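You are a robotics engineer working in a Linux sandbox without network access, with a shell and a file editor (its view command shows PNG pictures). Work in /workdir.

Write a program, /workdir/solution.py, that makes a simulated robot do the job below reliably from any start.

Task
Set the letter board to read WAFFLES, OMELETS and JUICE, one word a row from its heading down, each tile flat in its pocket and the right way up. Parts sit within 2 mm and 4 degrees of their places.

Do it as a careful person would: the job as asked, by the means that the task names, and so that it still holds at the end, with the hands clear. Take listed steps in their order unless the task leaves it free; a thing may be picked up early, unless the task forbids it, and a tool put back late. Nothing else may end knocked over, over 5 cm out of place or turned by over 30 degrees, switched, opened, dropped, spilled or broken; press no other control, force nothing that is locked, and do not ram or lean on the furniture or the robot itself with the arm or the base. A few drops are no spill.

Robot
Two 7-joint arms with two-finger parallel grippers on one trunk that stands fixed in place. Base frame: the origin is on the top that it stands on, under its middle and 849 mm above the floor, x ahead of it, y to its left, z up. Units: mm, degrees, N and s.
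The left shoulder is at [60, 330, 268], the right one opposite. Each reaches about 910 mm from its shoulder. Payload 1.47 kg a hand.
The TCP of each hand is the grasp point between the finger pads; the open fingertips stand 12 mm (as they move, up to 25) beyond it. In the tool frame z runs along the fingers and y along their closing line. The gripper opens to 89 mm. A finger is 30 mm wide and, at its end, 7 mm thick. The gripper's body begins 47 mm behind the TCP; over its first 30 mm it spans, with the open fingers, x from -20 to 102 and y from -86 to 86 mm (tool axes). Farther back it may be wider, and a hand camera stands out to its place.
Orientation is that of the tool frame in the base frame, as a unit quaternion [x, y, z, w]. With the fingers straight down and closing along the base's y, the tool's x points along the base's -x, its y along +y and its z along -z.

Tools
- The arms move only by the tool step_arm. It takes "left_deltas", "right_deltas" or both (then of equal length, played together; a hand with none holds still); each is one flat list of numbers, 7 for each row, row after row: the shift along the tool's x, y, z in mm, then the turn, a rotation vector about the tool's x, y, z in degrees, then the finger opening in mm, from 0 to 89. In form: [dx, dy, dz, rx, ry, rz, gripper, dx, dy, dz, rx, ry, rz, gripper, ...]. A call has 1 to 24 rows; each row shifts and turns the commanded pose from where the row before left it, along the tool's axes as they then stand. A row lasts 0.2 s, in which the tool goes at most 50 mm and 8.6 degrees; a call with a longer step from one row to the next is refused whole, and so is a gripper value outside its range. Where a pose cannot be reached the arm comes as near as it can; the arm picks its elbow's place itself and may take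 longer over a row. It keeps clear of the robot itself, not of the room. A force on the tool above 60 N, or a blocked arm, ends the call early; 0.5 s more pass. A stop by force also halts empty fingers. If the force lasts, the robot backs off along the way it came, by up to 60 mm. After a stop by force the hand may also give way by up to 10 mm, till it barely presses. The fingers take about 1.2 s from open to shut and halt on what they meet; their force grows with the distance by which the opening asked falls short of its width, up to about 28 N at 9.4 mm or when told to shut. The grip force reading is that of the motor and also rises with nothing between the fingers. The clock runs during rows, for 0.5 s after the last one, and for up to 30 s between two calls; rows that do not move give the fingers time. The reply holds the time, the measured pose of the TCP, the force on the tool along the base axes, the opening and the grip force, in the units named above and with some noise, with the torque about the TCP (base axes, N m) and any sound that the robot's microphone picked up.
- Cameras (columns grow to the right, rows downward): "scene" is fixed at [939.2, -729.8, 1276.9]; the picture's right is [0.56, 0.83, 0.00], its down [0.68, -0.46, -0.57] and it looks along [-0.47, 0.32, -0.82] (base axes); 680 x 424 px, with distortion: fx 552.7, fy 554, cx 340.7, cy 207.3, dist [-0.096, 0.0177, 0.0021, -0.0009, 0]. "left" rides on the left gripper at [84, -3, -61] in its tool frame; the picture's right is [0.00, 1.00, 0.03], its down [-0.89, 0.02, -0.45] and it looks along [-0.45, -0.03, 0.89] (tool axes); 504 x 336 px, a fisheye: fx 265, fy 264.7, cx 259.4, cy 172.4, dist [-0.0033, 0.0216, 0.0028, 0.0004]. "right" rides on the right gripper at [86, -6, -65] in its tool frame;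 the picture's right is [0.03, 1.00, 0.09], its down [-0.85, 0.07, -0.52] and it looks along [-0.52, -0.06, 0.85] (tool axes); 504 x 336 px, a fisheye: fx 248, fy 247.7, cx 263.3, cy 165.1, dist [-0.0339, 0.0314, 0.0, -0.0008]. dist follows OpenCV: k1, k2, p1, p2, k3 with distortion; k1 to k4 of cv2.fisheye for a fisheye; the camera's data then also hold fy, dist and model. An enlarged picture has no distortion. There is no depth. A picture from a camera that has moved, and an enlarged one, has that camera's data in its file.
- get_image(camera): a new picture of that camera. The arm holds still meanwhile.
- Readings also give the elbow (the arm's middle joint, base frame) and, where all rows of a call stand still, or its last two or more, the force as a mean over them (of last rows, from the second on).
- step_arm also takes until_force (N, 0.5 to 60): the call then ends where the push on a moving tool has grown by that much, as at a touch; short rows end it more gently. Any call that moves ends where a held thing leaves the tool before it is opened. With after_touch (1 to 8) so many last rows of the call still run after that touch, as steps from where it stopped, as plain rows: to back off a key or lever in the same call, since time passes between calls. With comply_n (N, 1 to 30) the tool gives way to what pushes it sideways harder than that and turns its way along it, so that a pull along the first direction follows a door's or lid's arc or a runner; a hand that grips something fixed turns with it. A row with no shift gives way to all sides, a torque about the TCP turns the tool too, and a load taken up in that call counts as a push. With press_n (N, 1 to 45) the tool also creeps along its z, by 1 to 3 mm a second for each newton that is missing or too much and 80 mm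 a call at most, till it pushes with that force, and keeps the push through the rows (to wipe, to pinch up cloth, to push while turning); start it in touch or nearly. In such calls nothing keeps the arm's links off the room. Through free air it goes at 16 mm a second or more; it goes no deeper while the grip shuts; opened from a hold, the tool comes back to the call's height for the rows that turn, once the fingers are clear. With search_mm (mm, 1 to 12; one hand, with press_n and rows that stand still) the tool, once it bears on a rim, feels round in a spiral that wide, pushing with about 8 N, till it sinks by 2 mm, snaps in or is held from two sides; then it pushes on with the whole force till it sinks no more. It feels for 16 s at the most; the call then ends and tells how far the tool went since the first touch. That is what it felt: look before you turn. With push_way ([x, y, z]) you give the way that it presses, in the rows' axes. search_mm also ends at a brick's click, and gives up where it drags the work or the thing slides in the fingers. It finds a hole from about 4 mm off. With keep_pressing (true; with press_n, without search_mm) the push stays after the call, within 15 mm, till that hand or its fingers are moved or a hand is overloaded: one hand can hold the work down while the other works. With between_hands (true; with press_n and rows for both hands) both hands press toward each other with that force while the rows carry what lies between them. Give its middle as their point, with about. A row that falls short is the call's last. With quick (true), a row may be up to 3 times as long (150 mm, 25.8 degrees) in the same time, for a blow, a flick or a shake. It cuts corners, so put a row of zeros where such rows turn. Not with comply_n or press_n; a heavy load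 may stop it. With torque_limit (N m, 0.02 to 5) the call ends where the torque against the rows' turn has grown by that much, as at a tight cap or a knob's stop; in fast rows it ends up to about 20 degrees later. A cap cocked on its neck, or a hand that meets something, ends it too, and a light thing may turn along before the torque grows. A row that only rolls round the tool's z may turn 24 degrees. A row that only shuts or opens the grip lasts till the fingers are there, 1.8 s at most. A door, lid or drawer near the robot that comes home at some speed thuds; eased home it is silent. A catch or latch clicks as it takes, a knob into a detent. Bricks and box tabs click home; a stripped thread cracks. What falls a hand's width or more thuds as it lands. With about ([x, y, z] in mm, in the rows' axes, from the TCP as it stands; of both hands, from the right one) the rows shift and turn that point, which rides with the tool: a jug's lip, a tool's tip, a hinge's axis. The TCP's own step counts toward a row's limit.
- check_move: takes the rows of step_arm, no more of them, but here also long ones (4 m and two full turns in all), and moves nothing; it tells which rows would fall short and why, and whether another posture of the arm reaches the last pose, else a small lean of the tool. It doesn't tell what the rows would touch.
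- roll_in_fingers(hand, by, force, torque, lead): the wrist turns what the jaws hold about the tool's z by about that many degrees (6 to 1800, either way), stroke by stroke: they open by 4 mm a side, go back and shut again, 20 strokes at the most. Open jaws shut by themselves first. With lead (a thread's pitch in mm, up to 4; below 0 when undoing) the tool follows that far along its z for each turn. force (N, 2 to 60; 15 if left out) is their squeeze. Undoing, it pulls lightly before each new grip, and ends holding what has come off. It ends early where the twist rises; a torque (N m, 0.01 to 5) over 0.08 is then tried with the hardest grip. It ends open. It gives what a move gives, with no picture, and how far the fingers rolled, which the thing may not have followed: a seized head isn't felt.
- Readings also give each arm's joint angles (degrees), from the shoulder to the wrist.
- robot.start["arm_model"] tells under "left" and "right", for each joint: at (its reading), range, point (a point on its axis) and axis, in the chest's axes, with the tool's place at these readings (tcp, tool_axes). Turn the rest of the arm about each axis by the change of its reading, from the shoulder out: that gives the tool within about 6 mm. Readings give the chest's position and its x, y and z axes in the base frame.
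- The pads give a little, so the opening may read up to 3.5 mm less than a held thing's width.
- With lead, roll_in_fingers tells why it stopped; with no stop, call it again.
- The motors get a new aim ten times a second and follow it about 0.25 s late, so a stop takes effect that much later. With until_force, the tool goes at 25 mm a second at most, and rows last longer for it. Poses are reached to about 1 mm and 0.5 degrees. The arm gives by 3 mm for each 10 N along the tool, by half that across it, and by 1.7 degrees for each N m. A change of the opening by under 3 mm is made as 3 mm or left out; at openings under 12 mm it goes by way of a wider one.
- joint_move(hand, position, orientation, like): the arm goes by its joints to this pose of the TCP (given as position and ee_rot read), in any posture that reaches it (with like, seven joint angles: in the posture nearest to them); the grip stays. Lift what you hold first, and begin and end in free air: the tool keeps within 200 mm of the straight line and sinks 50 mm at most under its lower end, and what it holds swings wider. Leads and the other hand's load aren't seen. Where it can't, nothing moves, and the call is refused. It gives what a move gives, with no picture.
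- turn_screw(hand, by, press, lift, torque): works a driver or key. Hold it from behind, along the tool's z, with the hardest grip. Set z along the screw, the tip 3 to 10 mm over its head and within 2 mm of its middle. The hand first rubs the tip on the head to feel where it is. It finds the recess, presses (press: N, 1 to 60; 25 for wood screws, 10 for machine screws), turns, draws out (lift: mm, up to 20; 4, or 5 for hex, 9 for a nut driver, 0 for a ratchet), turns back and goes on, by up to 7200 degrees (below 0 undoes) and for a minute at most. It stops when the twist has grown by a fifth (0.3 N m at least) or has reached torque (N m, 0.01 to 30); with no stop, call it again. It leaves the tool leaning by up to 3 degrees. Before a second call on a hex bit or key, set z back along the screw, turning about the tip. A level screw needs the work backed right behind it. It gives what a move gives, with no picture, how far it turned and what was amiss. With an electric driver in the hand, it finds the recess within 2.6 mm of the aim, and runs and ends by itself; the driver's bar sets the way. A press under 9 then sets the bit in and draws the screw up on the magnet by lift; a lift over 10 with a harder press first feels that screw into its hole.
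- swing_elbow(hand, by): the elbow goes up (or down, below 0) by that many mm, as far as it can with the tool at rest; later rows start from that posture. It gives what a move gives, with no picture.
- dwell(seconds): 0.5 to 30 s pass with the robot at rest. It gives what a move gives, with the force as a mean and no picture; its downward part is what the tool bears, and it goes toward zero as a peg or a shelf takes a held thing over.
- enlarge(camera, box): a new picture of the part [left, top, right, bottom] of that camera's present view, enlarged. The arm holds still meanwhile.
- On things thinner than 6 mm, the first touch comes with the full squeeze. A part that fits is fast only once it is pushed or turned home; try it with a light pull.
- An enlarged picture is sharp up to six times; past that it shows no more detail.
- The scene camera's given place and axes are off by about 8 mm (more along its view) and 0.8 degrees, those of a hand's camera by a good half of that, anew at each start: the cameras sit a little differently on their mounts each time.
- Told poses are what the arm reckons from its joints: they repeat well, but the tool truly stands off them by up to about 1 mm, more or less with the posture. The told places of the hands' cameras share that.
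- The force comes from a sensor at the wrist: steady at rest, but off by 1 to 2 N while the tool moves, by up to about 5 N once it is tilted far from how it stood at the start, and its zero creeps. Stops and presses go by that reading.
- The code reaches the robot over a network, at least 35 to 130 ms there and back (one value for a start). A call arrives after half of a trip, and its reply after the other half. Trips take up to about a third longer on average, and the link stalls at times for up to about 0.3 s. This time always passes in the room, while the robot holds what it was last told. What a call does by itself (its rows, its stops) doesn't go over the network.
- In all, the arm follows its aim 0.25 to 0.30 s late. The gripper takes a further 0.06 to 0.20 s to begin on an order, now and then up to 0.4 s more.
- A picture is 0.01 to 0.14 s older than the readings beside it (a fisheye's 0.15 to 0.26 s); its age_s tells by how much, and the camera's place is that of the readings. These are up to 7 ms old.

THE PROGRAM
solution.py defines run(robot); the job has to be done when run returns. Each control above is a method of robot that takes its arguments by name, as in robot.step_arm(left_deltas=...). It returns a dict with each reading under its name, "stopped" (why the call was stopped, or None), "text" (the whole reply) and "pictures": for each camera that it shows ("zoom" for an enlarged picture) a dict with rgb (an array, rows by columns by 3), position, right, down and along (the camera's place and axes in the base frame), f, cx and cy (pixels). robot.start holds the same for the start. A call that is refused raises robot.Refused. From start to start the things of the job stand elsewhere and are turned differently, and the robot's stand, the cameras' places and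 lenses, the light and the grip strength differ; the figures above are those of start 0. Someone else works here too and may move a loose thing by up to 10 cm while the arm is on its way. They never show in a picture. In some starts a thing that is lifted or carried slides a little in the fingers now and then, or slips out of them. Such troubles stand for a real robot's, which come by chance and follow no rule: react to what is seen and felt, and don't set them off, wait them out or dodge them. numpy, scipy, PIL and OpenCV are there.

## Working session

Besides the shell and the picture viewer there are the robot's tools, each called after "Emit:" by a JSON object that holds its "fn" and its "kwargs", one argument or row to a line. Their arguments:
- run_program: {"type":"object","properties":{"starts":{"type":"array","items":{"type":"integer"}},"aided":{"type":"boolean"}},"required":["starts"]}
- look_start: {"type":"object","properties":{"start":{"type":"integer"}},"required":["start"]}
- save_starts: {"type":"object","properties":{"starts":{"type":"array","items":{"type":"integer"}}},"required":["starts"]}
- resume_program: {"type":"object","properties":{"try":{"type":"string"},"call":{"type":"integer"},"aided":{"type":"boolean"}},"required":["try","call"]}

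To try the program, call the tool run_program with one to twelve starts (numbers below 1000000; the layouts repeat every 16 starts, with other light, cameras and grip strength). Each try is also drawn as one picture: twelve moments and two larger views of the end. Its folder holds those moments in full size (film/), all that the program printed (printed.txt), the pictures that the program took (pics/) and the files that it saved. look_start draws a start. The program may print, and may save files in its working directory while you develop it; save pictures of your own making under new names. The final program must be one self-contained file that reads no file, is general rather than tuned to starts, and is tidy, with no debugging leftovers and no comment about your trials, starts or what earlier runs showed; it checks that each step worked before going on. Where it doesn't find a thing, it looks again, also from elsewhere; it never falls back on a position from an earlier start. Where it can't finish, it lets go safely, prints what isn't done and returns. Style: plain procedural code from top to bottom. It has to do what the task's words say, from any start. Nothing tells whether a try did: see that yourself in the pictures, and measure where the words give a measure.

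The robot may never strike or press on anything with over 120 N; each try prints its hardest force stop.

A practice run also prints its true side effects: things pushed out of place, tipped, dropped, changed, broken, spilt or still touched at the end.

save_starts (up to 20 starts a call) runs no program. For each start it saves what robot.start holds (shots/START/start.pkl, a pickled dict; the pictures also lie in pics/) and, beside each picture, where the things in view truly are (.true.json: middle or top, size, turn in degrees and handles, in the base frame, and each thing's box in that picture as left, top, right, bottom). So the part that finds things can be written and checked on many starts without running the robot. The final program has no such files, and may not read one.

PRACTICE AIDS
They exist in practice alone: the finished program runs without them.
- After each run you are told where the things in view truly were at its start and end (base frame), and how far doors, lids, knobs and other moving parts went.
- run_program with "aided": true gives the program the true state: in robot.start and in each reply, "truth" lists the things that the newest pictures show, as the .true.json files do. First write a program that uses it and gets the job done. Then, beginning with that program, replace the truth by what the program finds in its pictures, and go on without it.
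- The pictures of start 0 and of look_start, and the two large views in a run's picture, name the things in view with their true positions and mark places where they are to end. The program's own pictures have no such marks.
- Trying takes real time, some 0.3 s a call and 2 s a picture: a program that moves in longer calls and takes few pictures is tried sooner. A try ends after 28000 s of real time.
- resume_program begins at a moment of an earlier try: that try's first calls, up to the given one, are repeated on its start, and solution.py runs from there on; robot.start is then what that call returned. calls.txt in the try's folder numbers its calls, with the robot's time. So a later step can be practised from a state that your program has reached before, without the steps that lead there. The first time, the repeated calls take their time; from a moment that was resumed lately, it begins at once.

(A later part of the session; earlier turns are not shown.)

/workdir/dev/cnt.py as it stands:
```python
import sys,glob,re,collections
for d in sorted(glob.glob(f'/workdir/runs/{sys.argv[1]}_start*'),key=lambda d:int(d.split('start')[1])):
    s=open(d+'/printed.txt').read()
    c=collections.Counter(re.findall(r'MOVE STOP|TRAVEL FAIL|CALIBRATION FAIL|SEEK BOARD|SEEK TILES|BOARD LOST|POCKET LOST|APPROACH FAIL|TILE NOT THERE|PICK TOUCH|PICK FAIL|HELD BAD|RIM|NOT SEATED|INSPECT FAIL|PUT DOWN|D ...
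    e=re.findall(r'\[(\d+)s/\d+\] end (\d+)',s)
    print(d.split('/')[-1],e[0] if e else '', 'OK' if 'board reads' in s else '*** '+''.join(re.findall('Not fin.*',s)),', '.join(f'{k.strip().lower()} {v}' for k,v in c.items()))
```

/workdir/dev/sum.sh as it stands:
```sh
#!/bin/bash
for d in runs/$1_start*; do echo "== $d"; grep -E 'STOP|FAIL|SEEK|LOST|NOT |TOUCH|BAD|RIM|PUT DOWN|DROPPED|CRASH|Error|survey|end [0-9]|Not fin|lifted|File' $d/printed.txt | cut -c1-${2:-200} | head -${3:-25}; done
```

Emit:
{"fn": "run_program", "kwargs": {
  "starts": [111,109,106,105,101,110,108,107,104,103,102,100]
}}

```text
start 111: the program ran to its end; ended at 1040 s after 780 calls; force stops 0; side effects: none; picture: runs/023_start111/film.png
truly, at the start (base frame, mm): letter board middle [334.0, -6.0, 4.0], turned 91.0 degrees; letter tile middle [197.0, -243.0, 2.0], turned -85.0 degrees; letter tile middle [512.0, 238.0, 2.0], turned 66.0 degrees; letter tile middle [458.0, -328.0, 2.0], turned 22.0 degrees; letter tile middle [329.0, 352.0, 2.0], turned -144.0 degrees; letter tile middle [364.0, -405.0, 2.0], turned 175.0 degrees; letter tile middle [273.0, -240.0, 2.0], turned 162.0 degrees; letter tile middle [400.0, -287.0, 2.0], turned 166.0 degrees; letter tile middle [570.0, -423.0, 2.0], turned 115.0 degrees; letter tile middle [595.0, 148.0, 2.0], turned -7.0 degrees; letter tile middle [368.0, 227.0, 2.0], turned -134.0 degrees; letter tile middle [131.0, -215.0, 2.0], turned 76.0 degrees; letter tile middle [411.0, 316.0, 2.0], turned -112.0 degrees; letter tile middle [255.0, -347.0, 2.0], turned -1.0 degrees; letter tile middle [345.0, -251.0, 2.0], turned 178.0 degrees; letter tile middle [68.0, 166.0, 2.0], turned 138.0 degrees
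truly, at the end (base frame, mm): letter board middle [334.0, -6.0, 4.0], turned 91.0 degrees; letter tile middle [289.0, -151.0, 13.0], turned 91.0 degrees; letter tile middle [288.0, -103.0, 13.0], turned 91.0 degrees; letter tile middle [286.0, -7.0, 13.0], turned 91.0 degrees; letter tile middle [286.0, -55.0, 13.0], turned 91.0 degrees; letter tile middle [285.0, 41.0, 13.0], turned 92.0 degrees; letter tile middle [284.0, 89.0, 13.0], turned 91.0 degrees; letter tile middle [348.0, 139.0, 13.0], turned 91.0 degrees; letter tile middle [355.0, -149.0, 13.0], turned 91.0 degrees; letter tile middle [354.0, -102.0, 13.0], turned 91.0 degrees; letter tile middle [351.0, 42.0, 13.0], turned 91.0 degrees; letter tile middle [351.0, -5.0, 13.0], turned 91.0 degrees; letter tile middle [415.0, 92.0, 13.0], turned 91.0 degrees; letter tile middle [350.0, 90.0, 13.0], turned 91.0 degrees; letter tile middle [282.0, 138.0, 13.0], turned 91.0 degrees; letter tile middle [419.0, -100.0, 13.0], turned 91.0 degrees

start 109: the program ran to its end; ended at 1027 s after 733 calls; force stops 0; side effects: none; picture: runs/023_start109/film.png
truly, at the start (base frame, mm): letter board middle [337.0, -31.0, 4.0], turned -94.0 degrees; letter tile middle [311.0, 273.0, 3.0], turned 99.0 degrees; letter tile middle [237.0, 302.0, 3.0], turned 22.0 degrees; letter tile middle [520.0, 186.0, 3.0], turned -147.0 degrees; letter tile middle [213.0, -278.0, 3.0], turned -64.0 degrees; letter tile middle [266.0, -361.0, 3.0], turned 82.0 degrees; letter tile middle [344.0, -302.0, 3.0], turned -3.0 degrees; letter tile middle [322.0, -229.0, 3.0], turned 84.0 degrees; letter tile middle [176.0, 161.0, 3.0], turned -28.0 degrees; letter tile middle [523.0, -304.0, 3.0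], turned -66.0 degrees; letter tile middle [485.0, 353.0, 3.0], turned 165.0 degrees; letter tile middle [389.0, 225.0, 3.0], turned -176.0 degrees; letter tile middle [442.0, 255.0, 3.0], turned 53.0 degrees; letter tile middle [394.0, -228.0, 3.0], turned -98.0 degrees; letter tile middle [109.0, -425.0, 3.0], turned -39.0 degrees; letter tile middle [339.0, 215.0, 3.0], turned 165.0 degrees
truly, at the end (base frame, mm): letter board middle [334.0, -35.0, 4.0], turned -95.0 degrees; letter tile middle [384.0, 84.0, 12.0], turned -95.0 degrees; letter tile middle [381.0, 43.0, 12.0], turned -95.0 degrees; letter tile middle [378.0, 2.0, 12.0], turned -95.0 degrees; letter tile middle [375.0, -38.0, 12.0], turned -95.0 degrees; letter tile middle [371.0, -78.0, 12.0], turned -95.0 degrees; letter tile middle [316.0, -74.0, 12.0], turned -95.0 degrees; letter tile middle [364.0, -159.0, 12.0], turned -95.0 degrees; letter tile middle [329.0, 88.0, 12.0], turned -93.0 degrees; letter tile middle [326.0, 47.0, 12.0], turned -94.0 degrees; letter tile middle [257.0, -110.0, 12.0], turned -96.0 degrees; letter tile middle [319.0, -34.0, 12.0], turned -95.0 degrees; letter tile middle [322.0, 7.0, 12.0], turned -93.0 degrees; letter tile middle [313.0, -114.0, 12.0], turned -95.0 degrees; letter tile middle [310.0, -155.0, 12.0], turned -95.0 degrees; letter tile middle [271.0, 52.0, 12.0], turned -95.0 degrees

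start 106: the program ran to its end; ended at 1165 s after 894 calls; force stops 0; side effects: none; picture: runs/023_start106/film.png
truly, at the start (base frame, mm): letter board middle [315.0, 397.0, 5.0], turned -78.0 degrees; letter tile middle [213.0, 662.0, 4.0], turned -170.0 degrees; letter tile middle [123.0, 444.0, 4.0], turned -150.0 degrees; letter tile middle [548.0, 242.0, 4.0], turned -58.0 degrees; letter tile middle [111.0, 564.0, 4.0], turned -26.0 degrees; letter tile middle [344.0, 160.0, 4.0], turned 90.0 degrees; letter tile middle [286.0, 601.0, 4.0], turned -55.0 degrees; letter tile middle [48.0, 591.0, 4.0], turned -54.0 degrees; letter tile middle [108.0, 244.0, 4.0], turned -155.0 degrees; letter tile middle [366.0, 599.0, 4.0], turned 0.0 degrees; letter tile middle [114.0, 682.0, 4.0], turned -152.0 degrees; letter tile middle [504.0, 318.0, 4.0], turned -44.0 degrees; letter tile middle [417.0, 196.0, 4.0], turned -70.0 degrees; letter tile middle [231.0, 109.0, 4.0], turned -75.0 degrees; letter tile middle [173.0, 596.0, 4.0], turned -58.0 degrees; letter tile middle [289.0, 665.0, 4.0], turned 166.0 degrees
truly, at the end (base frame, mm): letter board middle [265.0, 393.0, 5.0], turned -77.0 degrees; letter tile middle [276.0, 514.0, 13.0], turned -76.0 degrees; letter tile middle [285.0, 477.0, 13.0], turned -77.0 degrees; letter tile middle [303.0, 402.0, 13.0], turned -77.0 degrees; letter tile middle [294.0, 440.0, 13.0], turned -77.0 degrees; letter tile middle [311.0, 365.0, 13.0], turned -77.0 degrees; letter tile middle [243.0, 427.0, 13.0], turned -77.0 degrees; letter tile middle [277.0, 277.0, 13.0], turned -77.0 degrees; letter tile middle [225.0, 503.0, 13.0], turned -77.0 degrees; letter tile middle [234.0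, 465.0, 13.0], turned -77.0 degrees; letter tile middle [260.0, 353.0, 13.0], turned -77.0 degrees; letter tile middle [252.0, 390.0, 13.0], turned -77.0 degrees; letter tile middle [320.0, 327.0, 13.0], turned -77.0 degrees; letter tile middle [269.0, 316.0, 13.0], turned -77.0 degrees; letter tile middle [329.0, 290.0, 13.0], turned -77.0 degrees; letter tile middle [183.0, 453.0, 13.0], turned -77.0 degrees

start 105: the program ran to its end; ended at 982 s after 756 calls; force stops 0; side effects: none; picture: runs/023_start105/film.png
truly, at the start (base frame, mm): letter board middle [328.0, -18.0, 6.0], turned 91.0 degrees; letter tile middle [318.0, 188.0, 5.0], turned -160.0 degrees; letter tile middle [552.0, -180.0, 5.0], turned -149.0 degrees; letter tile middle [218.0, 193.0, 5.0], turned 114.0 degrees; letter tile middle [203.0, -226.0, 5.0], turned 166.0 degrees; letter tile middle [261.0, 360.0, 5.0], turned 101.0 degrees; letter tile middle [540.0, -316.0, 5.0], turned -168.0 degrees; letter tile middle [359.0, 240.0, 5.0], turned 179.0 degrees; letter tile middle [283.0, -292.0, 5.0], turned 0.0 degrees; letter tile middle [578.0, 376.0, 5.0], turned 116.0 degrees; letter tile middle [394.0, -311.0, 5.0], turned -89.0 degrees; letter tile middle [100.0, -233.0, 5.0], turned -120.0 degrees; letter tile middle [518.0, 234.0, 5.0], turned -18.0 degrees; letter tile middle [557.0, -255.0, 5.0], turned 105.0 degrees; letter tile middle [571.0, 140.0, 5.0], turned 102.0 degrees; letter tile middle [279.0, -360.0, 5.0], turned 158.0 degrees
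truly, at the end (base frame, mm): letter board middle [328.0, -19.0, 6.0], turned 91.0 degrees; letter tile middle [288.0, -145.0, 15.0], turned 91.0 degrees; letter tile middle [288.0, -103.0, 15.0], turned 91.0 degrees; letter tile middle [287.0, -61.0, 15.0], turned 91.0 degrees; letter tile middle [286.0, -19.0, 15.0], turned 91.0 degrees; letter tile middle [286.0, 22.0, 15.0], turned 91.0 degrees; letter tile middle [344.0, -60.0, 15.0], turned 90.0 degrees; letter tile middle [342.0, 107.0, 15.0], turned 90.0 degrees; letter tile middle [345.0, -144.0, 15.0], turned 91.0 degrees; letter tile middle [345.0, -102.0, 15.0], turned 91.0 degrees; letter tile middle [285.0, 64.0, 15.0], turned 91.0 degrees; letter tile middle [344.0, -19.0, 15.0], turned 90.0 degrees; letter tile middle [343.0, 23.0, 15.0], turned 91.0 degrees; letter tile middle [343.0, 66.0, 15.0], turned 91.0 degrees; letter tile middle [285.0, 107.0, 15.0], turned 91.0 degrees; letter tile middle [402.0, -101.0, 15.0], turned 91.0 degrees

start 101: the program ran to its end; ended at 1408 s after 979 calls; force stops 0; side effects: none; picture: runs/023_start101/film.png
truly, at the start (base frame, mm): letter board middle [278.0, -21.0, 1.0], turned 83.0 degrees; letter tile middle [345.0, -290.0, 0.0], turned -29.0 degrees; letter tile middle [654.0, -275.0, 0.0], turned -70.0 degrees; letter tile middle [234.0, -265.0, 0.0], turned -13.0 degrees; letter tile middle [213.0, -335.0, 0.0], turned -119.0 degrees; letter tile middle [292.0, 358.0, 0.0], turned -50.0 degrees; letter tile middle [478.0, 273.0, 0.0], turned -51.0 degrees; letter tile middle [408.0, -344.0, 0.0], turned -43.0 degrees; letter tile middle [286.0, 196.0, 0.0], turned 153.0 degrees; letter tile middle [381.0,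 -235.0, 0.0], turned 105.0 degrees; letter tile middle [312.0, -228.0, 0.0], turned 108.0 degrees; letter tile middle [157.0, -260.0, 0.0], turned 172.0 degrees; letter tile middle [451.0, -148.0, 0.0], turned -14.0 degrees; letter tile middle [321.0, 268.0, 0.0], turned -153.0 degrees; letter tile middle [444.0, 442.0, 0.0], turned -146.0 degrees; letter tile middle [185.0, 331.0, 0.0], turned 63.0 degrees
truly, at the end (base frame, mm): letter board middle [198.0, -24.0, 1.0], turned 84.0 degrees; letter tile middle [146.0, -139.0, 10.0], turned 84.0 degrees; letter tile middle [150.0, -99.0, 10.0], turned 84.0 degrees; letter tile middle [154.0, -60.0, 10.0], turned 84.0 degrees; letter tile middle [159.0, -20.0, 10.0], turned 84.0 degrees; letter tile middle [213.0, -26.0, 10.0], turned 83.0 degrees; letter tile middle [276.0, 48.0, 10.0], turned 84.0 degrees; letter tile middle [172.0, 99.0, 10.0], turned 83.0 degrees; letter tile middle [200.0, -146.0, 10.0], turned 84.0 degrees; letter tile middle [205.0, -105.0, 10.0], turned 84.0 degrees; letter tile middle [167.0, 59.0, 10.0], turned 85.0 degrees; letter tile middle [163.0, 20.0, 10.0], turned 84.0 degrees; letter tile middle [217.0, 14.0, 10.0], turned 82.0 degrees; letter tile middle [222.0, 53.0, 10.0], turned 84.0 degrees; letter tile middle [226.0, 93.0, 10.0], turned 84.0 degrees; letter tile middle [258.0, -112.0, 10.0], turned 84.0 degrees

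start 110: the program ran to its end; ended at 991 s after 769 calls; force stops 0; side effects: none; picture: runs/023_start110/film.png
truly, at the start (base frame, mm): letter board middle [339.0, 68.0, 4.0], turned 10.0 degrees; letter tile middle [563.0, -103.0, 3.0], turned 64.0 degrees; letter tile middle [133.0, -155.0, 3.0], turned -63.0 degrees; letter tile middle [627.0, 215.0, 3.0], turned 17.0 degrees; letter tile middle [744.0, 25.0, 3.0], turned -53.0 degrees; letter tile middle [109.0, -225.0, 3.0], turned 57.0 degrees; letter tile middle [140.0, 41.0, 3.0], turned 157.0 degrees; letter tile middle [641.0, -76.0, 3.0], turned 118.0 degrees; letter tile middle [296.0, -191.0, 3.0], turned 71.0 degrees; letter tile middle [558.0, -19.0, 3.0], turned 24.0 degrees; letter tile middle [283.0, -128.0, 3.0], turned -71.0 degrees; letter tile middle [544.0, 121.0, 3.0], turned -68.0 degrees; letter tile middle [91.0, -18.0, 3.0], turned 25.0 degrees; letter tile middle [380.0, 229.0, 3.0], turned 37.0 degrees; letter tile middle [634.0, 16.0, 3.0], turned 149.0 degrees; letter tile middle [6.0, -78.0, 3.0], turned 91.0 degrees
truly, at the end (base frame, mm): letter board middle [339.0, 68.0, 4.0], turned 10.0 degrees; letter tile middle [210.0, 87.0, 14.0], turned 10.0 degrees; letter tile middle [250.0, 94.0, 14.0], turned 10.0 degrees; letter tile middle [291.0, 101.0, 14.0], turned 10.0 degrees; letter tile middle [331.0, 108.0, 14.0], turned 10.0 degrees; letter tile middle [342.0, 54.0, 14.0], turned 10.0 degrees; letter tile middle [301.0, 46.0, 14.0], turned 10.0 degrees; letter tile middle [462.0, 75.0, 14.0], turned 10.0 degrees; letter tile middle [221.0, 31.0, 14.0], turned 10.0 degrees; letter tile middle [261.0, 39.0, 14.0], turned 10.0 degrees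; letter tile middle [412.0, 123.0, 14.0], turned 10.0 degrees; letter tile middle [372.0, 115.0, 14.0], turned 10.0 degrees; letter tile middle [381.0, 61.0, 14.0], turned 10.0 degrees; letter tile middle [422.0, 68.0, 14.0], turned 10.0 degrees; letter tile middle [453.0, 131.0, 14.0], turned 10.0 degrees; letter tile middle [271.0, -17.0, 14.0], turned 10.0 degrees

start 108: the program ran to its end; ended at 954 s after 719 calls; force stops 0; side effects: none; picture: runs/023_start108/film.png
truly, at the start (base frame, mm): letter board middle [368.0, 22.0, 2.0], turned 95.0 degrees; letter tile middle [280.0, -186.0, 1.0], turned 177.0 degrees; letter tile middle [81.0, -169.0, 1.0], turned 65.0 degrees; letter tile middle [569.0, -43.0, 1.0], turned 98.0 degrees; letter tile middle [451.0, 249.0, 1.0], turned 81.0 degrees; letter tile middle [538.0, -316.0, 1.0], turned 112.0 degrees; letter tile middle [433.0, -214.0, 1.0], turned -174.0 degrees; letter tile middle [576.0, 117.0, 1.0], turned -122.0 degrees; letter tile middle [344.0, -307.0, 1.0], turned -154.0 degrees; letter tile middle [147.0, 202.0, 1.0], turned 93.0 degrees; letter tile middle [422.0, -316.0, 1.0], turned -11.0 degrees; letter tile middle [187.0, 108.0, 1.0], turned -69.0 degrees; letter tile middle [551.0, 268.0, 1.0], turned -35.0 degrees; letter tile middle [332.0, -237.0, 1.0], turned 166.0 degrees; letter tile middle [499.0, -268.0, 1.0], turned -101.0 degrees; letter tile middle [283.0, 220.0, 1.0], turned -81.0 degrees
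truly, at the end (base frame, mm): letter board middle [368.0, 24.0, 2.0], turned 94.0 degrees; letter tile middle [335.0, -109.0, 10.0], turned 95.0 degrees; letter tile middle [331.0, -66.0, 10.0], turned 94.0 degrees; letter tile middle [328.0, -23.0, 10.0], turned 94.0 degrees; letter tile middle [325.0, 21.0, 10.0], turned 93.0 degrees; letter tile middle [384.0, 26.0, 10.0], turned 94.0 degrees; letter tile middle [388.0, -18.0, 10.0], turned 94.0 degrees; letter tile middle [315.0, 151.0, 10.0], turned 94.0 degrees; letter tile middle [394.0, -105.0, 10.0], turned 94.0 degrees; letter tile middle [390.0, -61.0, 10.0], turned 94.0 degrees; letter tile middle [436.0, 117.0, 10.0], turned 94.0 degrees; letter tile middle [321.0, 64.0, 10.0], turned 94.0 degrees; letter tile middle [381.0, 69.0, 10.0], turned 94.0 degrees; letter tile middle [377.0, 112.0, 10.0], turned 94.0 degrees; letter tile middle [374.0, 155.0, 10.0], turned 93.0 degrees; letter tile middle [450.0, -57.0, 10.0], turned 94.0 degrees

start 107: the program ran to its end; ended at 956 s after 761 calls; force stops 0; side effects: none; picture: runs/023_start107/film.png
truly, at the start (base frame, mm): letter board middle [346.0, 30.0, 0.0], turned 96.0 degrees; letter tile middle [157.0, 86.0, -2.0], turned 139.0 degrees; letter tile middle [601.0, -273.0, -2.0], turned -119.0 degrees; letter tile middle [326.0, 247.0, -2.0], turned -66.0 degrees; letter tile middle [567.0, 112.0, -2.0], turned 157.0 degrees; letter tile middle [443.0, -197.0, -2.0], turned 178.0 degrees; letter tile middle [167.0, 202.0, -2.0], turned -161.0 degrees; letter tile middle [245.0, 240.0, -2.0], turned 156.0 degrees; letter tile middle [362.0, 340.0, -2.0], turned -43.0 degrees; letter tile middle [534.0, -241.0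, -2.0], turned -118.0 degrees; letter tile middle [477.0, -260.0, -2.0], turned -166.0 degrees; letter tile middle [184.0, -101.0, -2.0], turned -175.0 degrees; letter tile middle [485.0, 404.0, -2.0], turned 63.0 degrees; letter tile middle [365.0, -205.0, -2.0], turned 110.0 degrees; letter tile middle [520.0, -171.0, -2.0], turned -3.0 degrees; letter tile middle [556.0, 320.0, -2.0], turned 50.0 degrees
truly, at the end (base frame, mm): letter board middle [411.0, 30.0, 0.0], turned 100.0 degrees; letter tile middle [390.0, -108.0, 10.0], turned 100.0 degrees; letter tile middle [383.0, -64.0, 10.0], turned 99.0 degrees; letter tile middle [375.0, -21.0, 10.0], turned 99.0 degrees; letter tile middle [368.0, 22.0, 10.0], turned 100.0 degrees; letter tile middle [361.0, 66.0, 10.0], turned 100.0 degrees; letter tile middle [472.0, 130.0, 10.0], turned 100.0 degrees; letter tile middle [345.0, 154.0, 10.0], turned 99.0 degrees; letter tile middle [450.0, -99.0, 10.0], turned 100.0 degrees; letter tile middle [442.0, -54.0, 10.0], turned 100.0 degrees; letter tile middle [420.0, 77.0, 10.0], turned 100.0 degrees; letter tile middle [427.0, 33.0, 10.0], turned 100.0 degrees; letter tile middle [435.0, -11.0, 10.0], turned 100.0 degrees; letter tile middle [412.0, 121.0, 10.0], turned 100.0 degrees; letter tile middle [405.0, 164.0, 10.0], turned 100.0 degrees; letter tile middle [502.0, -44.0, 10.0], turned 100.0 degrees

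start 104: the program ran to its end; ended at 1086 s after 792 calls; force stops 0; side effects: none; picture: runs/023_start104/film.png
truly, at the start (base frame, mm): letter board middle [369.0, 31.0, 6.0], turned -99.0 degrees; letter tile middle [341.0, 295.0, 5.0], turned -175.0 degrees; letter tile middle [202.0, -408.0, 5.0], turned 179.0 degrees; letter tile middle [219.0, 401.0, 5.0], turned -17.0 degrees; letter tile middle [288.0, -273.0, 5.0], turned 159.0 degrees; letter tile middle [628.0, 295.0, 5.0], turned 58.0 degrees; letter tile middle [175.0, -151.0, 5.0], turned -82.0 degrees; letter tile middle [420.0, 261.0, 5.0], turned 70.0 degrees; letter tile middle [376.0, 405.0, 5.0], turned 172.0 degrees; letter tile middle [214.0, -293.0, 5.0], turned 54.0 degrees; letter tile middle [604.0, 161.0, 5.0], turned 167.0 degrees; letter tile middle [459.0, 375.0, 5.0], turned -33.0 degrees; letter tile middle [231.0, -226.0, 5.0], turned -24.0 degrees; letter tile middle [465.0, 309.0, 5.0], turned 79.0 degrees; letter tile middle [563.0, -211.0, 5.0], turned -104.0 degrees; letter tile middle [442.0, -257.0, 5.0], turned 73.0 degrees
truly, at the end (base frame, mm): letter board middle [368.0, 31.0, 6.0], turned -98.0 degrees; letter tile middle [434.0, 162.0, 16.0], turned -98.0 degrees; letter tile middle [428.0, 116.0, 16.0], turned -98.0 degrees; letter tile middle [414.0, 24.0, 16.0], turned -98.0 degrees; letter tile middle [421.0, 70.0, 16.0], turned -99.0 degrees; letter tile middle [407.0, -21.0, 16.0], turned -98.0 degrees; letter tile middle [276.0, -49.0, 16.0], turned -99.0 degrees; letter tile middle [394.0, -113.0, 16.0], turned -99.0 degrees; letter tile middle [373.0, 171.0, 16.0], turned -98.0 degrees; letter tile middle [366.0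, 125.0, 16.0], turned -98.0 degrees; letter tile middle [400.0, -67.0, 16.0], turned -98.0 degrees; letter tile middle [352.0, 34.0, 16.0], turned -99.0 degrees; letter tile middle [345.0, -12.0, 16.0], turned -99.0 degrees; letter tile middle [338.0, -58.0, 16.0], turned -99.0 degrees; letter tile middle [332.0, -103.0, 16.0], turned -99.0 degrees; letter tile middle [303.0, 135.0, 16.0], turned -100.0 degrees

start 103: the program ran to its end; ended at 1222 s after 925 calls; force stops 0; side effects: none; picture: runs/023_start103/film.png
truly, at the start (base frame, mm): letter board middle [367.0, 6.0, 5.0], turned -86.0 degrees; letter tile middle [351.0, 198.0, 3.0], turned -85.0 degrees; letter tile middle [194.0, 298.0, 3.0], turned 180.0 degrees; letter tile middle [223.0, 221.0, 3.0], turned 5.0 degrees; letter tile middle [402.0, 374.0, 3.0], turned -68.0 degrees; letter tile middle [43.0, 235.0, 3.0], turned 23.0 degrees; letter tile middle [146.0, 206.0, 3.0], turned -10.0 degrees; letter tile middle [380.0, -343.0, 3.0], turned 11.0 degrees; letter tile middle [328.0, -241.0, 3.0], turned 48.0 degrees; letter tile middle [154.0, 365.0, 3.0], turned -17.0 degrees; letter tile middle [398.0, 297.0, 3.0], turned -63.0 degrees; letter tile middle [290.0, -368.0, 3.0], turned 119.0 degrees; letter tile middle [560.0, 178.0, 3.0], turned -133.0 degrees; letter tile middle [333.0, -467.0, 3.0], turned -107.0 degrees; letter tile middle [589.0, -318.0, 3.0], turned -67.0 degrees; letter tile middle [428.0, -431.0, 3.0], turned -9.0 degrees
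truly, at the end (base frame, mm): letter board middle [367.0, 5.0, 5.0], turned -87.0 degrees; letter tile middle [400.0, 129.0, 15.0], turned -87.0 degrees; letter tile middle [403.0, 88.0, 15.0], turned -87.0 degrees; letter tile middle [406.0, 48.0, 15.0], turned -87.0 degrees; letter tile middle [408.0, 7.0, 15.0], turned -87.0 degrees; letter tile middle [352.0, 4.0, 15.0], turned -87.0 degrees; letter tile middle [355.0, -37.0, 15.0], turned -87.0 degrees; letter tile middle [360.0, -117.0, 15.0], turned -87.0 degrees; letter tile middle [345.0, 126.0, 15.0], turned -87.0 degrees; letter tile middle [348.0, 85.0, 15.0], turned -86.0 degrees; letter tile middle [350.0, 44.0, 15.0], turned -87.0 degrees; letter tile middle [410.0, -33.0, 15.0], turned -85.0 degrees; letter tile middle [413.0, -74.0, 15.0], turned -87.0 degrees; letter tile middle [358.0, -77.0, 15.0], turned -87.0 degrees; letter tile middle [415.0, -114.0, 15.0], turned -87.0 degrees; letter tile middle [292.0, 82.0, 15.0], turned -87.0 degrees

start 102: the program ran to its end; ended at 1035 s after 767 calls; force stops 0; side effects: none; picture: runs/023_start102/film.png
truly, at the start (base frame, mm): letter board middle [367.0, -32.0, 2.0], turned 89.0 degrees; letter tile middle [355.0, -410.0, 0.0], turned -134.0 degrees; letter tile middle [423.0, 252.0, 0.0], turned -173.0 degrees; letter tile middle [609.0, -125.0, 0.0], turned 133.0 degrees; letter tile middle [502.0, 177.0, 0.0], turned 124.0 degrees; letter tile middle [375.0, -258.0, 0.0], turned -80.0 degrees; letter tile middle [232.0, -289.0, 0.0], turned 169.0 degrees; letter tile middle [183.0, 156.0, 0.0], turned -107.0 degrees; letter tile middle [534.0, 411.0, 0.0], turned 152.0 degrees; letter tile middle [370.0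, -344.0, 0.0], turned 25.0 degrees; letter tile middle [516.0, 317.0, 0.0], turned -88.0 degrees; letter tile middle [487.0, -289.0, 0.0], turned -20.0 degrees; letter tile middle [500.0, 247.0, 0.0], turned 7.0 degrees; letter tile middle [564.0, -427.0, 0.0], turned -35.0 degrees; letter tile middle [247.0, 239.0, 0.0], turned 127.0 degrees; letter tile middle [460.0, -358.0, 0.0], turned 165.0 degrees
truly, at the end (base frame, mm): letter board middle [367.0, -31.0, 2.0], turned 88.0 degrees; letter tile middle [320.0, -161.0, 12.0], turned 89.0 degrees; letter tile middle [321.0, -116.0, 12.0], turned 88.0 degrees; letter tile middle [322.0, -73.0, 12.0], turned 89.0 degrees; letter tile middle [324.0, -29.0, 12.0], turned 88.0 degrees; letter tile middle [325.0, 13.0, 12.0], turned 88.0 degrees; letter tile middle [382.0, -75.0, 12.0], turned 88.0 degrees; letter tile middle [328.0, 101.0, 12.0], turned 88.0 degrees; letter tile middle [380.0, -163.0, 12.0], turned 88.0 degrees; letter tile middle [380.0, -118.0, 12.0], turned 88.0 degrees; letter tile middle [445.0, 54.0, 12.0], turned 88.0 degrees; letter tile middle [383.0, -31.0, 12.0], turned 88.0 degrees; letter tile middle [326.0, 57.0, 12.0], turned 88.0 degrees; letter tile middle [385.0, 56.0, 12.0], turned 89.0 degrees; letter tile middle [387.0, 100.0, 12.0], turned 88.0 degrees; letter tile middle [440.0, -120.0, 12.0], turned 88.0 degrees

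start 100: the program ran to its end; ended at 1122 s after 859 calls; force stops 0; side effects: none; picture: runs/023_start100/film.png
truly, at the start (base frame, mm): letter board middle [382.0, 47.0, 8.0], turned 92.0 degrees; letter tile middle [620.0, 255.0, 6.0], turned -173.0 degrees; letter tile middle [123.0, -244.0, 6.0], turned 109.0 degrees; letter tile middle [617.0, 543.0, 6.0], turned 154.0 degrees; letter tile middle [403.0, -348.0, 6.0], turned -162.0 degrees; letter tile middle [307.0, -286.0, 6.0], turned 139.0 degrees; letter tile middle [503.0, 278.0, 6.0], turned -176.0 degrees; letter tile middle [417.0, -264.0, 6.0], turned 167.0 degrees; letter tile middle [358.0, -200.0, 6.0], turned 80.0 degrees; letter tile middle [591.0, -253.0, 6.0], turned -63.0 degrees; letter tile middle [515.0, 365.0, 6.0], turned -115.0 degrees; letter tile middle [372.0, 458.0, 6.0], turned 173.0 degrees; letter tile middle [208.0, 269.0, 6.0], turned -54.0 degrees; letter tile middle [94.0, 192.0, 6.0], turned 112.0 degrees; letter tile middle [203.0, -152.0, 6.0], turned 159.0 degrees; letter tile middle [420.0, -196.0, 6.0], turned -179.0 degrees
truly, at the end (base frame, mm): letter board middle [382.0, 50.0, 8.0], turned 91.0 degrees; letter tile middle [334.0, -102.0, 18.0], turned 91.0 degrees; letter tile middle [334.0, -51.0, 18.0], turned 91.0 degrees; letter tile middle [332.0, 49.0, 18.0], turned 91.0 degrees; letter tile middle [333.0, -1.0, 18.0], turned 92.0 degrees; letter tile middle [331.0, 100.0, 18.0], turned 91.0 degrees; letter tile middle [466.0, 153.0, 18.0], turned 91.0 degrees; letter tile middle [328.0, 200.0, 18.0], turned 91.0 degrees; letter tile middle [404.0, -101.0, 18.0], turned 91.0 degrees; letter tile middle [403.0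, -50.0, 18.0], turned 91.0 degrees; letter tile middle [329.0, 149.0, 18.0], turned 91.0 degrees; letter tile middle [400.0, 51.0, 18.0], turned 91.0 degrees; letter tile middle [398.0, 102.0, 18.0], turned 91.0 degrees; letter tile middle [398.0, 152.0, 18.0], turned 91.0 degrees; letter tile middle [396.0, 201.0, 18.0], turned 91.0 degrees; letter tile middle [471.0, -49.0, 18.0], turned 91.0 degrees
```

```bash
cd /workdir && ls runs | tail -20 && python dev/cnt.py 023; dev/sum.sh 023 | head -150
```

```text
021_start15
021_start4
021_start5
021_start9
022_start10
022_start13
022_start4
022_start9
023_start100
023_start101
023_start102
023_start103
023_start104
023_start105
023_start106
023_start107
023_start108
023_start109
023_start110
023_start111
023_start100 ('1122', '19') OK elbow 4, rim 2, search 2, not seated 1, inspect fail 1, tile not there 2, aim fail 1, lifted 1, travel fail 1, pick touch 1, pick fail 1, seek tiles 1, put down 1
023_start101 ('1408', '19') OK board lost 1, calibration fail 1, lifted 3, seek board 1, seek tiles 2, elbow 10, rim 8, search 8, tile not there 1, aim fail 1, not sunk 4, put down 1, pocket lost 2
023_start102 ('1035', '19') OK elbow 4, rim 1, search 1, not sunk 1, put down 2
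023_start103 ('1222', '19') OK seek tiles 1, elbow 10, lifted 3, rim 5, search 1, not sunk 4, put down 3, move stop 3, pick touch 2, pick fail 2, travel fail 1, not seated 1, inspect fail 1
023_start104 ('1086', '19') OK rim 6, search 6, tile not there 1, pick fail 1, travel fail 3, seek tiles 1, elbow 2, move stop 2, lifted 1, put down 1, not seated 1, inspect fail 1
023_start105 ('982', '19') OK elbow 4, tile not there 1, pick fail 1, seek tiles 1, rim 1, search 1, lifted 2, put down 1
023_start106 ('1164', '19') OK board lost 1, calibration fail 1, lifted 2, seek board 1, rim 9, search 9, elbow 11, travel fail 2, put down 2, pocket lost 1, move stop 1, inspect fail 8, seek tiles 3, tile not there 4, aim fail 4
023_start107 ('956', '19') OK board lost 1, calibration fail 1, lifted 1, seek board 1, rim 1, search 1, elbow 6, move stop 1, travel fail 1, dropped 1, seek tiles 1
023_start108 ('954', '19') OK move stop 1, travel fail 1, dropped 1, seek tiles 1, rim 4, search 4, elbow 1
023_start109 ('1027', '19') OK elbow 4, rim 7, search 7, not seated 1, inspect fail 1, tile not there 1, aim fail 1, pocket lost 1, lifted 2, put down 1
023_start110 ('991', '19') OK tile not there 1, aim fail 1, seek tiles 2, elbow 4, rim 1, search 1, move stop 2, travel fail 1, dropped 1, lifted 1, put down 1
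023_start111 ('1040', '19') OK elbow 4, rim 2, search 2, move stop 1, travel fail 1, dropped 1, seek tiles 1
== runs/023_start100
[178s/308] survey 19 missing  thick 15.05 table -0.67 spots 757 ['right', 'left']
[383s/540]   insert dz 5.13 drift [ 0.5  0.2 -0. ] RIM [-0.12 -0.55 -6.55 -0.06 -0.02 -0.03]
[398s/559]   NOT SEATED 9 E 0.992 [ 3.18  0.45  1.19 -0.14 -0.16  0.98] tries 4 side 1
[398s/559] INSPECT FAIL 9
[411s/571] TILE NOT THERE E [401.19   0.13  27.11   0.     0.    92.51]
[411s/571] AIM FAIL E
[793s/982]   insert dz 5.46 drift [ 0.1 -0.2  0. ] RIM [-0.13 -0.04 -6.15 -0.32 -0.12  0.01]
[901s/1099]   lifted left [287. 287. 137.  69.  69.  69.  69.  69.  69.  69.] LOAD
[910s/1112] TRAVEL FAIL left [387.66 559.33 410.    35.     0.     0.  ] [398.   141.8   99.9   91.26  29.66   0.  ]
[977s/1177]   PICK TOUCH [ 0.33  0.13 -0.49  0.26  0.08 -0.04] [-0.4, 0.5, -1.0]
[983s/1182] TILE NOT THERE A [ 122.69 -242.79   15.71    0.      0.    108.71]
[983s/1182] PICK FAIL A 58.7
[993s/1194] SEEK TILES A ->  [('A', array([  71., -220.,   15.,    0.,    0.,  111.]))]
[1020s/1219] PUT DOWN right [ 178.7  -127.7    84.1    97.62  -29.99   -0.06]
[1122s/1312] end 19 132 checks
== runs/023_start101
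[107s/200]   BOARD LOST 0.1 740 [-1.2  -0.69  0.01  0.02  0.14  0.59]
[107s/200] CALIBRATION FAIL left
[114s/206]   lifted left [334. 334. 334. 334. 334. 334. 334. 334. 334. 190.] 
[114s/208] SEEK BOARD [201.95 -23.42  11.     0.     0.    83.84]
[232s/412] survey 17 missing LU thick 12.86 table -5.87 spots 781 ['left', 'right']
[336s/591] SEEK TILES LU ->  [('L', array([ 157., -259.,    8.,    0.,    0.,  172.])), ('U', array([361., 215.,  10.,   0.,   0., -86.])), ('L', array([294., 357.,  10.,   0.,   0., -50.]))]
[403s/664]   insert dz 4.0 drift [ 0.2 -0.2 -0. ] RIM [-0.19 -0.52 -6.27  0.1  -0.16 -0.15]
[495s/768]   insert dz 4.17 drift [-0.2  0.3 -0. ] RIM [ 0.1   0.06 -6.1   0.02 -0.16 -0.31]
[549s/830]   insert dz 4.01 drift [-0.2  0.4  0. ] RIM [ 0.23 -0.05 -6.26  0.   -0.21  0.13]
[682s/974] TILE NOT THERE W [ 345.21 -289.05    7.71    0.      0.    -28.91]
[682s/974] AIM FAIL W
[690s/985] SEEK TILES W ->  [('W', array([ 346., -291.,   10.,    0.,    0.,  -29.]))]
[1006s/1302]   lifted right [85. 85. 81. 56. 56. 56. 56. 56. 56. 56.] LOAD
[1068s/1361]   lifted left [85. 85. 56. 56. 56. 56. 56. 56. 56. 56.] LOAD
[1074s/1370]   insert dz 5.2 drift [ 0.2 -0.1 -0. ] RIM [-0.44 -0.25 -5.05 -0.2  -0.08  0.07]
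[1091s/1400]   NOT SUNK
[1099s/1410]   insert dz 5.49 drift [ 0.4 -0.3  0. ] RIM [-0.13 -0.45 -4.76  0.1  -0.04  0.35]
[1117s/1439]   NOT SUNK
[1129s/1454]   insert dz 5.53 drift [ 0.  -0.8 -0. ] RIM [-0.59 -0.16 -4.76  0.05  0.08 -0.19]
[1146s/1484]   NOT SUNK
[1162s/1502]   insert dz 5.74 drift [ 0.4 -0.3  0. ] RIM [-0.5  -0.19 -4.53  0.13  0.02  0.09]
[1179s/1531]   NOT SUNK
[1192s/1546] PUT DOWN left [378.4  -54.3   79.    85.22  -0.38  -0.58]
[1232s/1580]   insert dz 4.0 drift [ 0.7 -0.3  0. ] RIM [-0.04 -0.72 -6.27  0.04  0.07  0.11]
[1290s/1645]   POCKET LOST 0.0 0 [-0.  0.  0.  0.  0.  0.]
== runs/023_start102
[191s/329] survey 19 missing  thick 14.18 table -5.97 spots 1404 ['left', 'right']
[435s/594]   insert dz 3.57 drift [-0.3 -0.8 -0. ] RIM [-0.51  0.01 -7.54 -0.03  0.19  0.02]
[452s/620]   NOT SUNK
[882s/1052] PUT DOWN right [183.7  -54.8   79.1   59.94 -15.12   0.23]
[944s/1114] PUT DOWN right [190.1  191.3   79.3  -40.31 -30.09   0.2 ]
[1035s/1199] end 19 96 checks
== runs/023_start103
[191s/367] survey 17 missing EF thick 15.23 table -3.57 spots 972 ['right', 'left']
[228s/432] SEEK TILES EF ->  [('F', array([402., 375.,  12.,   0.,   0., -67.])), ('E', array([ 560.,  178.,   12.,   -0.,   -0., -133.])), ('E', array([397., 296.,  15.,   0.,   0., -63.])), ('E', ar
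[259s/461]   lifted left [134. 134. 134. 134. 134. 134.  90.  63.  63.  63.] LOAD
[631s/860]   insert dz 4.79 drift [0.5 0.5 0. ] RIM [-0.16  0.43 -7.    0.03  0.02  0.07]
[890s/1126]   lifted left [90. 90. 63. 63. 63. 63. 63. 63. 63. 63.] LOAD
[935s/1170]   lifted right [58. 60. 60. 77. 89. 91. 92. 63. 64. 63.] LOAD
[946s/1184]   insert dz 9.38 drift [0.  0.3 0. ] RIM [-0.42 -0.27 -2.3  -0.18 -0.38 -0.11]
[946s/1184]   NOT SUNK
[954s/1194]   insert dz 9.39 drift [ 0.2  0.  -0. ] RIM [ 0.17  0.35 -2.39 -0.11 -0.01 -0.27]
[954s/1194]   NOT SUNK
[970s/1213]   insert dz 9.14 drift [0.2 0.7 0. ] RIM [-0.54  0.19 -2.68 -0.03  0.09  0.09]
[970s/1213]   NOT SUNK
[978s/1223]   insert dz 8.98 drift [ 0.1  0.3 -0. ] RIM [-0.21  0.05 -2.75  0.18 -0.22 -0.14]
[978s/1223]   NOT SUNK
[989s/1235] PUT DOWN right [180.3   54.7   81.3   90.32   0.16   0.32]
[1030s/1277] MOVE STOP right the arm fell short goal [170.65 359.5   26.35 -17.11 -15.    -0.  ] now [173.3  358.2   58.1  -17.19 -15.21  -0.09] [67.6, 58.4, 15.8, 59.4, 2.0, 62.4, 92.2] 50.0
[1030s/1277]   PICK TOUCH [ 2.65 -1.3  31.75 -0.08 -0.21 -0.09] [-1.1, 0.1, 0.2]
[1035s/1281] PICK FAIL M 50.0
[1053s/1297] MOVE STOP right the arm fell short goal [175.89 357.57  26.97 162.83  45.     0.  ] now [178.7  356.8   43.1  162.84  45.02   0.27] [39.0, 86.0, 71.0, 54.2, -29.0, 68.5, -86.5] 50.0
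[1053s/1297]   PICK TOUCH [ 2.81 -0.77 16.13  0.    0.02  0.27] [-0.5, -0.1, -0.2]
[1057s/1300] PICK FAIL M 50.0
[1067s/1307] MOVE STOP right the arm fell short goal [ 387.66 -559.33  410.    -35.      0.      0.  ] now [ 391.4  -560.2   406.2   -34.69    0.08    0.51] [-42.8, -12.8, 6.5, 101.0, 1.9, 91.6, -1.7]
[1067s/1307] TRAVEL FAIL right [ 387.66 -559.33  410.    -35.      0.      0.  ] [ 391.4  -560.2   406.2   -34.69    0.08    0.51]
[1096s/1333] PUT DOWN left [388.4  368.6   81.7   45.46 -29.99   0.12]
[1150s/1385] PUT DOWN left [183.2   31.7   82.9  -84.93 -30.11   0.1 ]
== runs/023_start104
[176s/326] survey 19 missing  thick 14.44 table -1.77 spots 1269 ['right', 'left']
[201s/360]   insert dz 4.48 drift [-0.3  0.5  0. ] RIM [-0.24 -0.18 -6.81  0.12 -0.21  0.03]
[250s/421]   insert dz 5.24 drift [-0.1  0.3  0. ] RIM [-0.43  0.07 -6.04  0.02  0.11  0.12]
[368s/554]   insert dz 5.39 drift [ 0.2 -0.1  0. ] RIM [ 0.22  0.45 -5.89  0.14  0.07 -0.09]
[405s/599] TILE NOT THERE E [ 231.31 -226.74   13.13    0.      0.    -23.76]
[405s/599] PICK FAIL E 55.2
[405s/602] TRAVEL FAIL left [ 225.62 -223.88  190.    -67.24    0.      0.  ] [ 231.26 -226.68   82.6   -23.73    0.05   -0.08]
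[413s/617] SEEK TILES E ->  [('E', array([ 176., -151.,   15.,    0.,    0.,  -82.])), ('E', array([ 280., -173.,   20.,    0.,    0.,  -23.]))]
[519s/736]   insert dz 4.45 drift [ 0.5  0.  -0. ] RIM [ 0.19  0.28 -6.83 -0.08 -0.08 -0.18]
[573s/803]   insert dz 4.47 drift [-0.3   0.5  -0.07] RIM [-0.28 -0.7  -6.81 -0.03 -0.07 -0.06]
[622s/863]   insert dz 4.62 drift [ 0.5 -0.1 -0. ] RIM [-0.2   0.56 -6.66  0.09  0.01  0.03]
[948s/1199] MOVE STOP right the arm fell short goal [442.94 113.12  66.67 171.36  15.     0.  ] now [444.1  106.3   66.8  171.35  15.24  -0.23] [175.3, -83.9, -90.9, 84.1, -68.6, 90.0, -92.1] 33.6
[948s/1199]   lifted right [103. 103.  92.  67.  67.  67.  67.  67.  67.  67.] LOAD
[948s/1199] TRAVEL FAIL right [442.94 113.12  66.67 171.36  15.     0.  ] [444.1  106.3   66.8  171.35  15.24  -0.23]
[960s/1210] PUT DOWN right [558.7   25.8   87.4  101.36  14.88   0.15]
[961s/1213] TRAVEL FAIL right [ 387.66 -559.43  410.    -35.      0.      0.  ] [558.7   24.8   86.9  101.36  14.88   0.15]
[964s/1214] MOVE STOP right the arm fell short goal [548.89  17.82 350.   101.36   0.     0.  ] now [548.4   18.4  334.1  101.29   0.85  -0.49] [175.4, -52.7, -91.8, 60.9, -55.6, 104.9, -40.7] 39.6
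[1057s/1307]   NOT SEATED 16 I 0.995 [  -2.58   -2.31   -6.22    7.95   -5.37 -178.14] tries 3 side 47
[1057s/1307] INSPECT FAIL 16
[1086s/1333] end 19 108 checks
== runs/023_start105
[190s/347] survey 19 missing  thick 12.25 table -1.07 spots 593 ['left', 'right']
[250s/411] TILE NOT THERE E [478.1  110.07  10.84   0.     0.   107.63]
[250s/411] PICK FAIL E 51.2
[256s/424] SEEK TILES E ->  [('E', array([518., 234.,  12.,   0.,   0., -18.])), ('E', array([ 394., -311.,   12.,    0.,    0.,  -89.])), ('E', array([ 540., -317.,   12.,   -0.,   -0., -168.])), ('E
[428s/612]   insert dz 5.48 drift [0.2 0.3 0. ] RIM [ 0.46 -0.49 -4.39 -0.12  0.04 -0.  ]
[842s/1045]   lifted left [ 93.  93.  93.  93.  93.  93. 244. 315. 315.  85.] 
[859s/1062]   lifted left [335. 335. 244.  60.  60.  60.  60.  60.  60.  60.] LOAD
[893s/1098] PUT DOWN left [ 362.1  -287.9    84.3    82.17  -29.9    -0.08]
[982s/1183] end 19 96 checks
== runs/023_start106
[100s/194]   BOARD LOST 0.28 719 [-2.37  2.38 -2.08 -0.54  0.16 -0.46]
[100s/194] CALIBRATION FAIL left
[106s/200]   lifted left [334. 334. 334. 334. 334. 334. 334. 334. 334. 190.] 
[106s/202] SEEK BOARD [268.18 408.61  11.     0.     0.   -78.25]
[179s/349] survey 19 missing  thick 12.07 table -2.17 spots 923 ['left']
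[204s/382]   insert dz 4.32 drift [ 0.1  0.3 -0. ] RIM [-0.05  0.28 -5.44 -0.26 -0.   -0.06]
[275s/465]   insert dz 3.8 drift [-0.1  -0.1  -0.09] RIM [ 0.    0.1  -5.97  0.18  0.03  0.06]
[309s/504]   insert dz 4.17 drift [0.  0.1 0. ] RIM [-0.18  0.22 -5.6   0.19 -0.26 -0.05]
[379s/589]   insert dz 4.69 drift [ 0.8  0.1 -0.5] RIM [-0.11  0.92 -5.07 -0.12 -0.13 -0.26]
[419s/638]   insert dz 3.75 drift [0.2 0.1 0. ] RIM [-0.33  0.54 -6.01 -0.01  0.1  -0.04]
[451s/675]   insert dz 4.3 drift [0.4 0.1 0. ] RIM [-0.04  0.65 -5.46 -0.02  0.04 -0.16]
[519s/754]   insert dz 3.88 drift [ 0.5 -0.1  0. ] RIM [-0.07  0.29 -5.88  0.02 -0.12 -0.11]
[668s/913]   insert dz 4.19 drift [ 0.4  -0.2  -0.08] RIM [ 0.24  0.29 -5.55 -0.11  0.17 -0.04]
[728s/984] TRAVEL FAIL left [387.76 559.53 410.    35.     0.     0.  ] [189.4  426.6   96.1  -76.86  30.59  -0.31]
[805s/1058] PUT DOWN left [235.    96.2   82.3   37.64  14.93   0.01]
[835s/1088]   POCKET LOST 0.0 0 [0. 0. 0. 0. 0. 0.]
[845s/1099]   insert dz 4.34 drift [ 0.6 -0.1 -0.2] RIM [ 0.06  0.43 -5.42 -0.12  0.06 -0.03]
[911s/1170] TRAVEL FAIL left [387.76 559.53 410.    35.     0.     0.  ] [280.1  496.    96.5  -77.41  30.09   0.06]
[913s/1171] MOVE STOP left the arm fell short goal [323.58 528.79 350.   -77.41   0.     0.  ] now [316.6  524.6  313.4  -77.34   5.19   0.48] [101.3, -0.6, -142.1, 102.9, -175.5, -78.7, 61.0] 48.0
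[941s/1195]   lifted left [47. 47. 47. 47. 47. 47. 47. 68. 68. 47.] LOAD
[946s/1200] PUT DOWN left [265.5  108.9   83.2  -61.97 -30.1   -0.09]
[993s/1247] INSPECT FAIL 16
[997s/1250] INSPECT FAIL 15
[1025s/1291] SEEK TILES I ->  [('I', array([202., 379.,  23.,   0.,   0., -77.]))]
[1038s/1301] TILE NOT THERE U [192.61 415.98  20.42   0.     0.   -76.61]
== runs/023_start107
[93s/188]   BOARD LOST 0.23 682 [ 3.37 -3.28 -0.11 -0.15  0.61  2.86]
[93s/188] CALIBRATION FAIL right
[102s/194]   lifted right [334. 334. 334. 334. 334. 334. 334. 334. 334. 190.] 
[107s/202] SEEK BOARD [409.96  29.94  11.     0.     0.    99.82]
[222s/393] survey 19 missing  thick 15.58 table -9.57 spots 1311 ['right', 'left']
[309s/488]   insert dz 5.1 drift [ 0.5 -0.8  0. ] RIM [-0.63 -0.1  -6.91 -0.08  0.05  0.27]
[505s/708] MOVE STOP left stopped in row 11 (left hand): the held thing left the tool; the commanded pose is now the measured one goal [363.62  48.09  58.9  -80.27   0.     0.  ] now [439.7   72.6   5
[505s/708] TRAVEL FAIL left [363.62  48.09  57.93 -80.27   0.     0.  ] [439.7   72.6   52.4  -58.51  -0.01   0.26]
[505s/708] DROPPED F [439.7  72.6  52.4]
[510s/720] SEEK TILES F ->  [('F', array([485.,  88.,  25.,   0.,   0., 135.]))]
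[956s/1169] end 19 104 checks
== runs/023_start108
[178s/355] survey 19 missing  thick 12.16 table -5.07 spots 993 ['right', 'left']
[224s/402] MOVE STOP left stopped in row 17 (left hand): the held thing left the tool; the commanded pose is now the measured one goal [319.36  80.33  54.69  94.77   0.     0.  ] now [331.8  -40.1   5
[224s/402] TRAVEL FAIL left [319.36  80.33  54.69  94.77   0.     0.  ] [331.8  -40.1   53.3   39.99  -0.19  -0.18]
[224s/402] DROPPED E [331.8 -40.1  53.3]
[230s/414] SEEK TILES E ->  [('E', array([551., 268.,   8.,   0.,   0., -35.])), ('E', array([ 434., -214.,    9.,   -0.,   -0., -174.])), ('E', array([ 422., -315.,    9.,    0.,    0.,  -11.])), ('E
```

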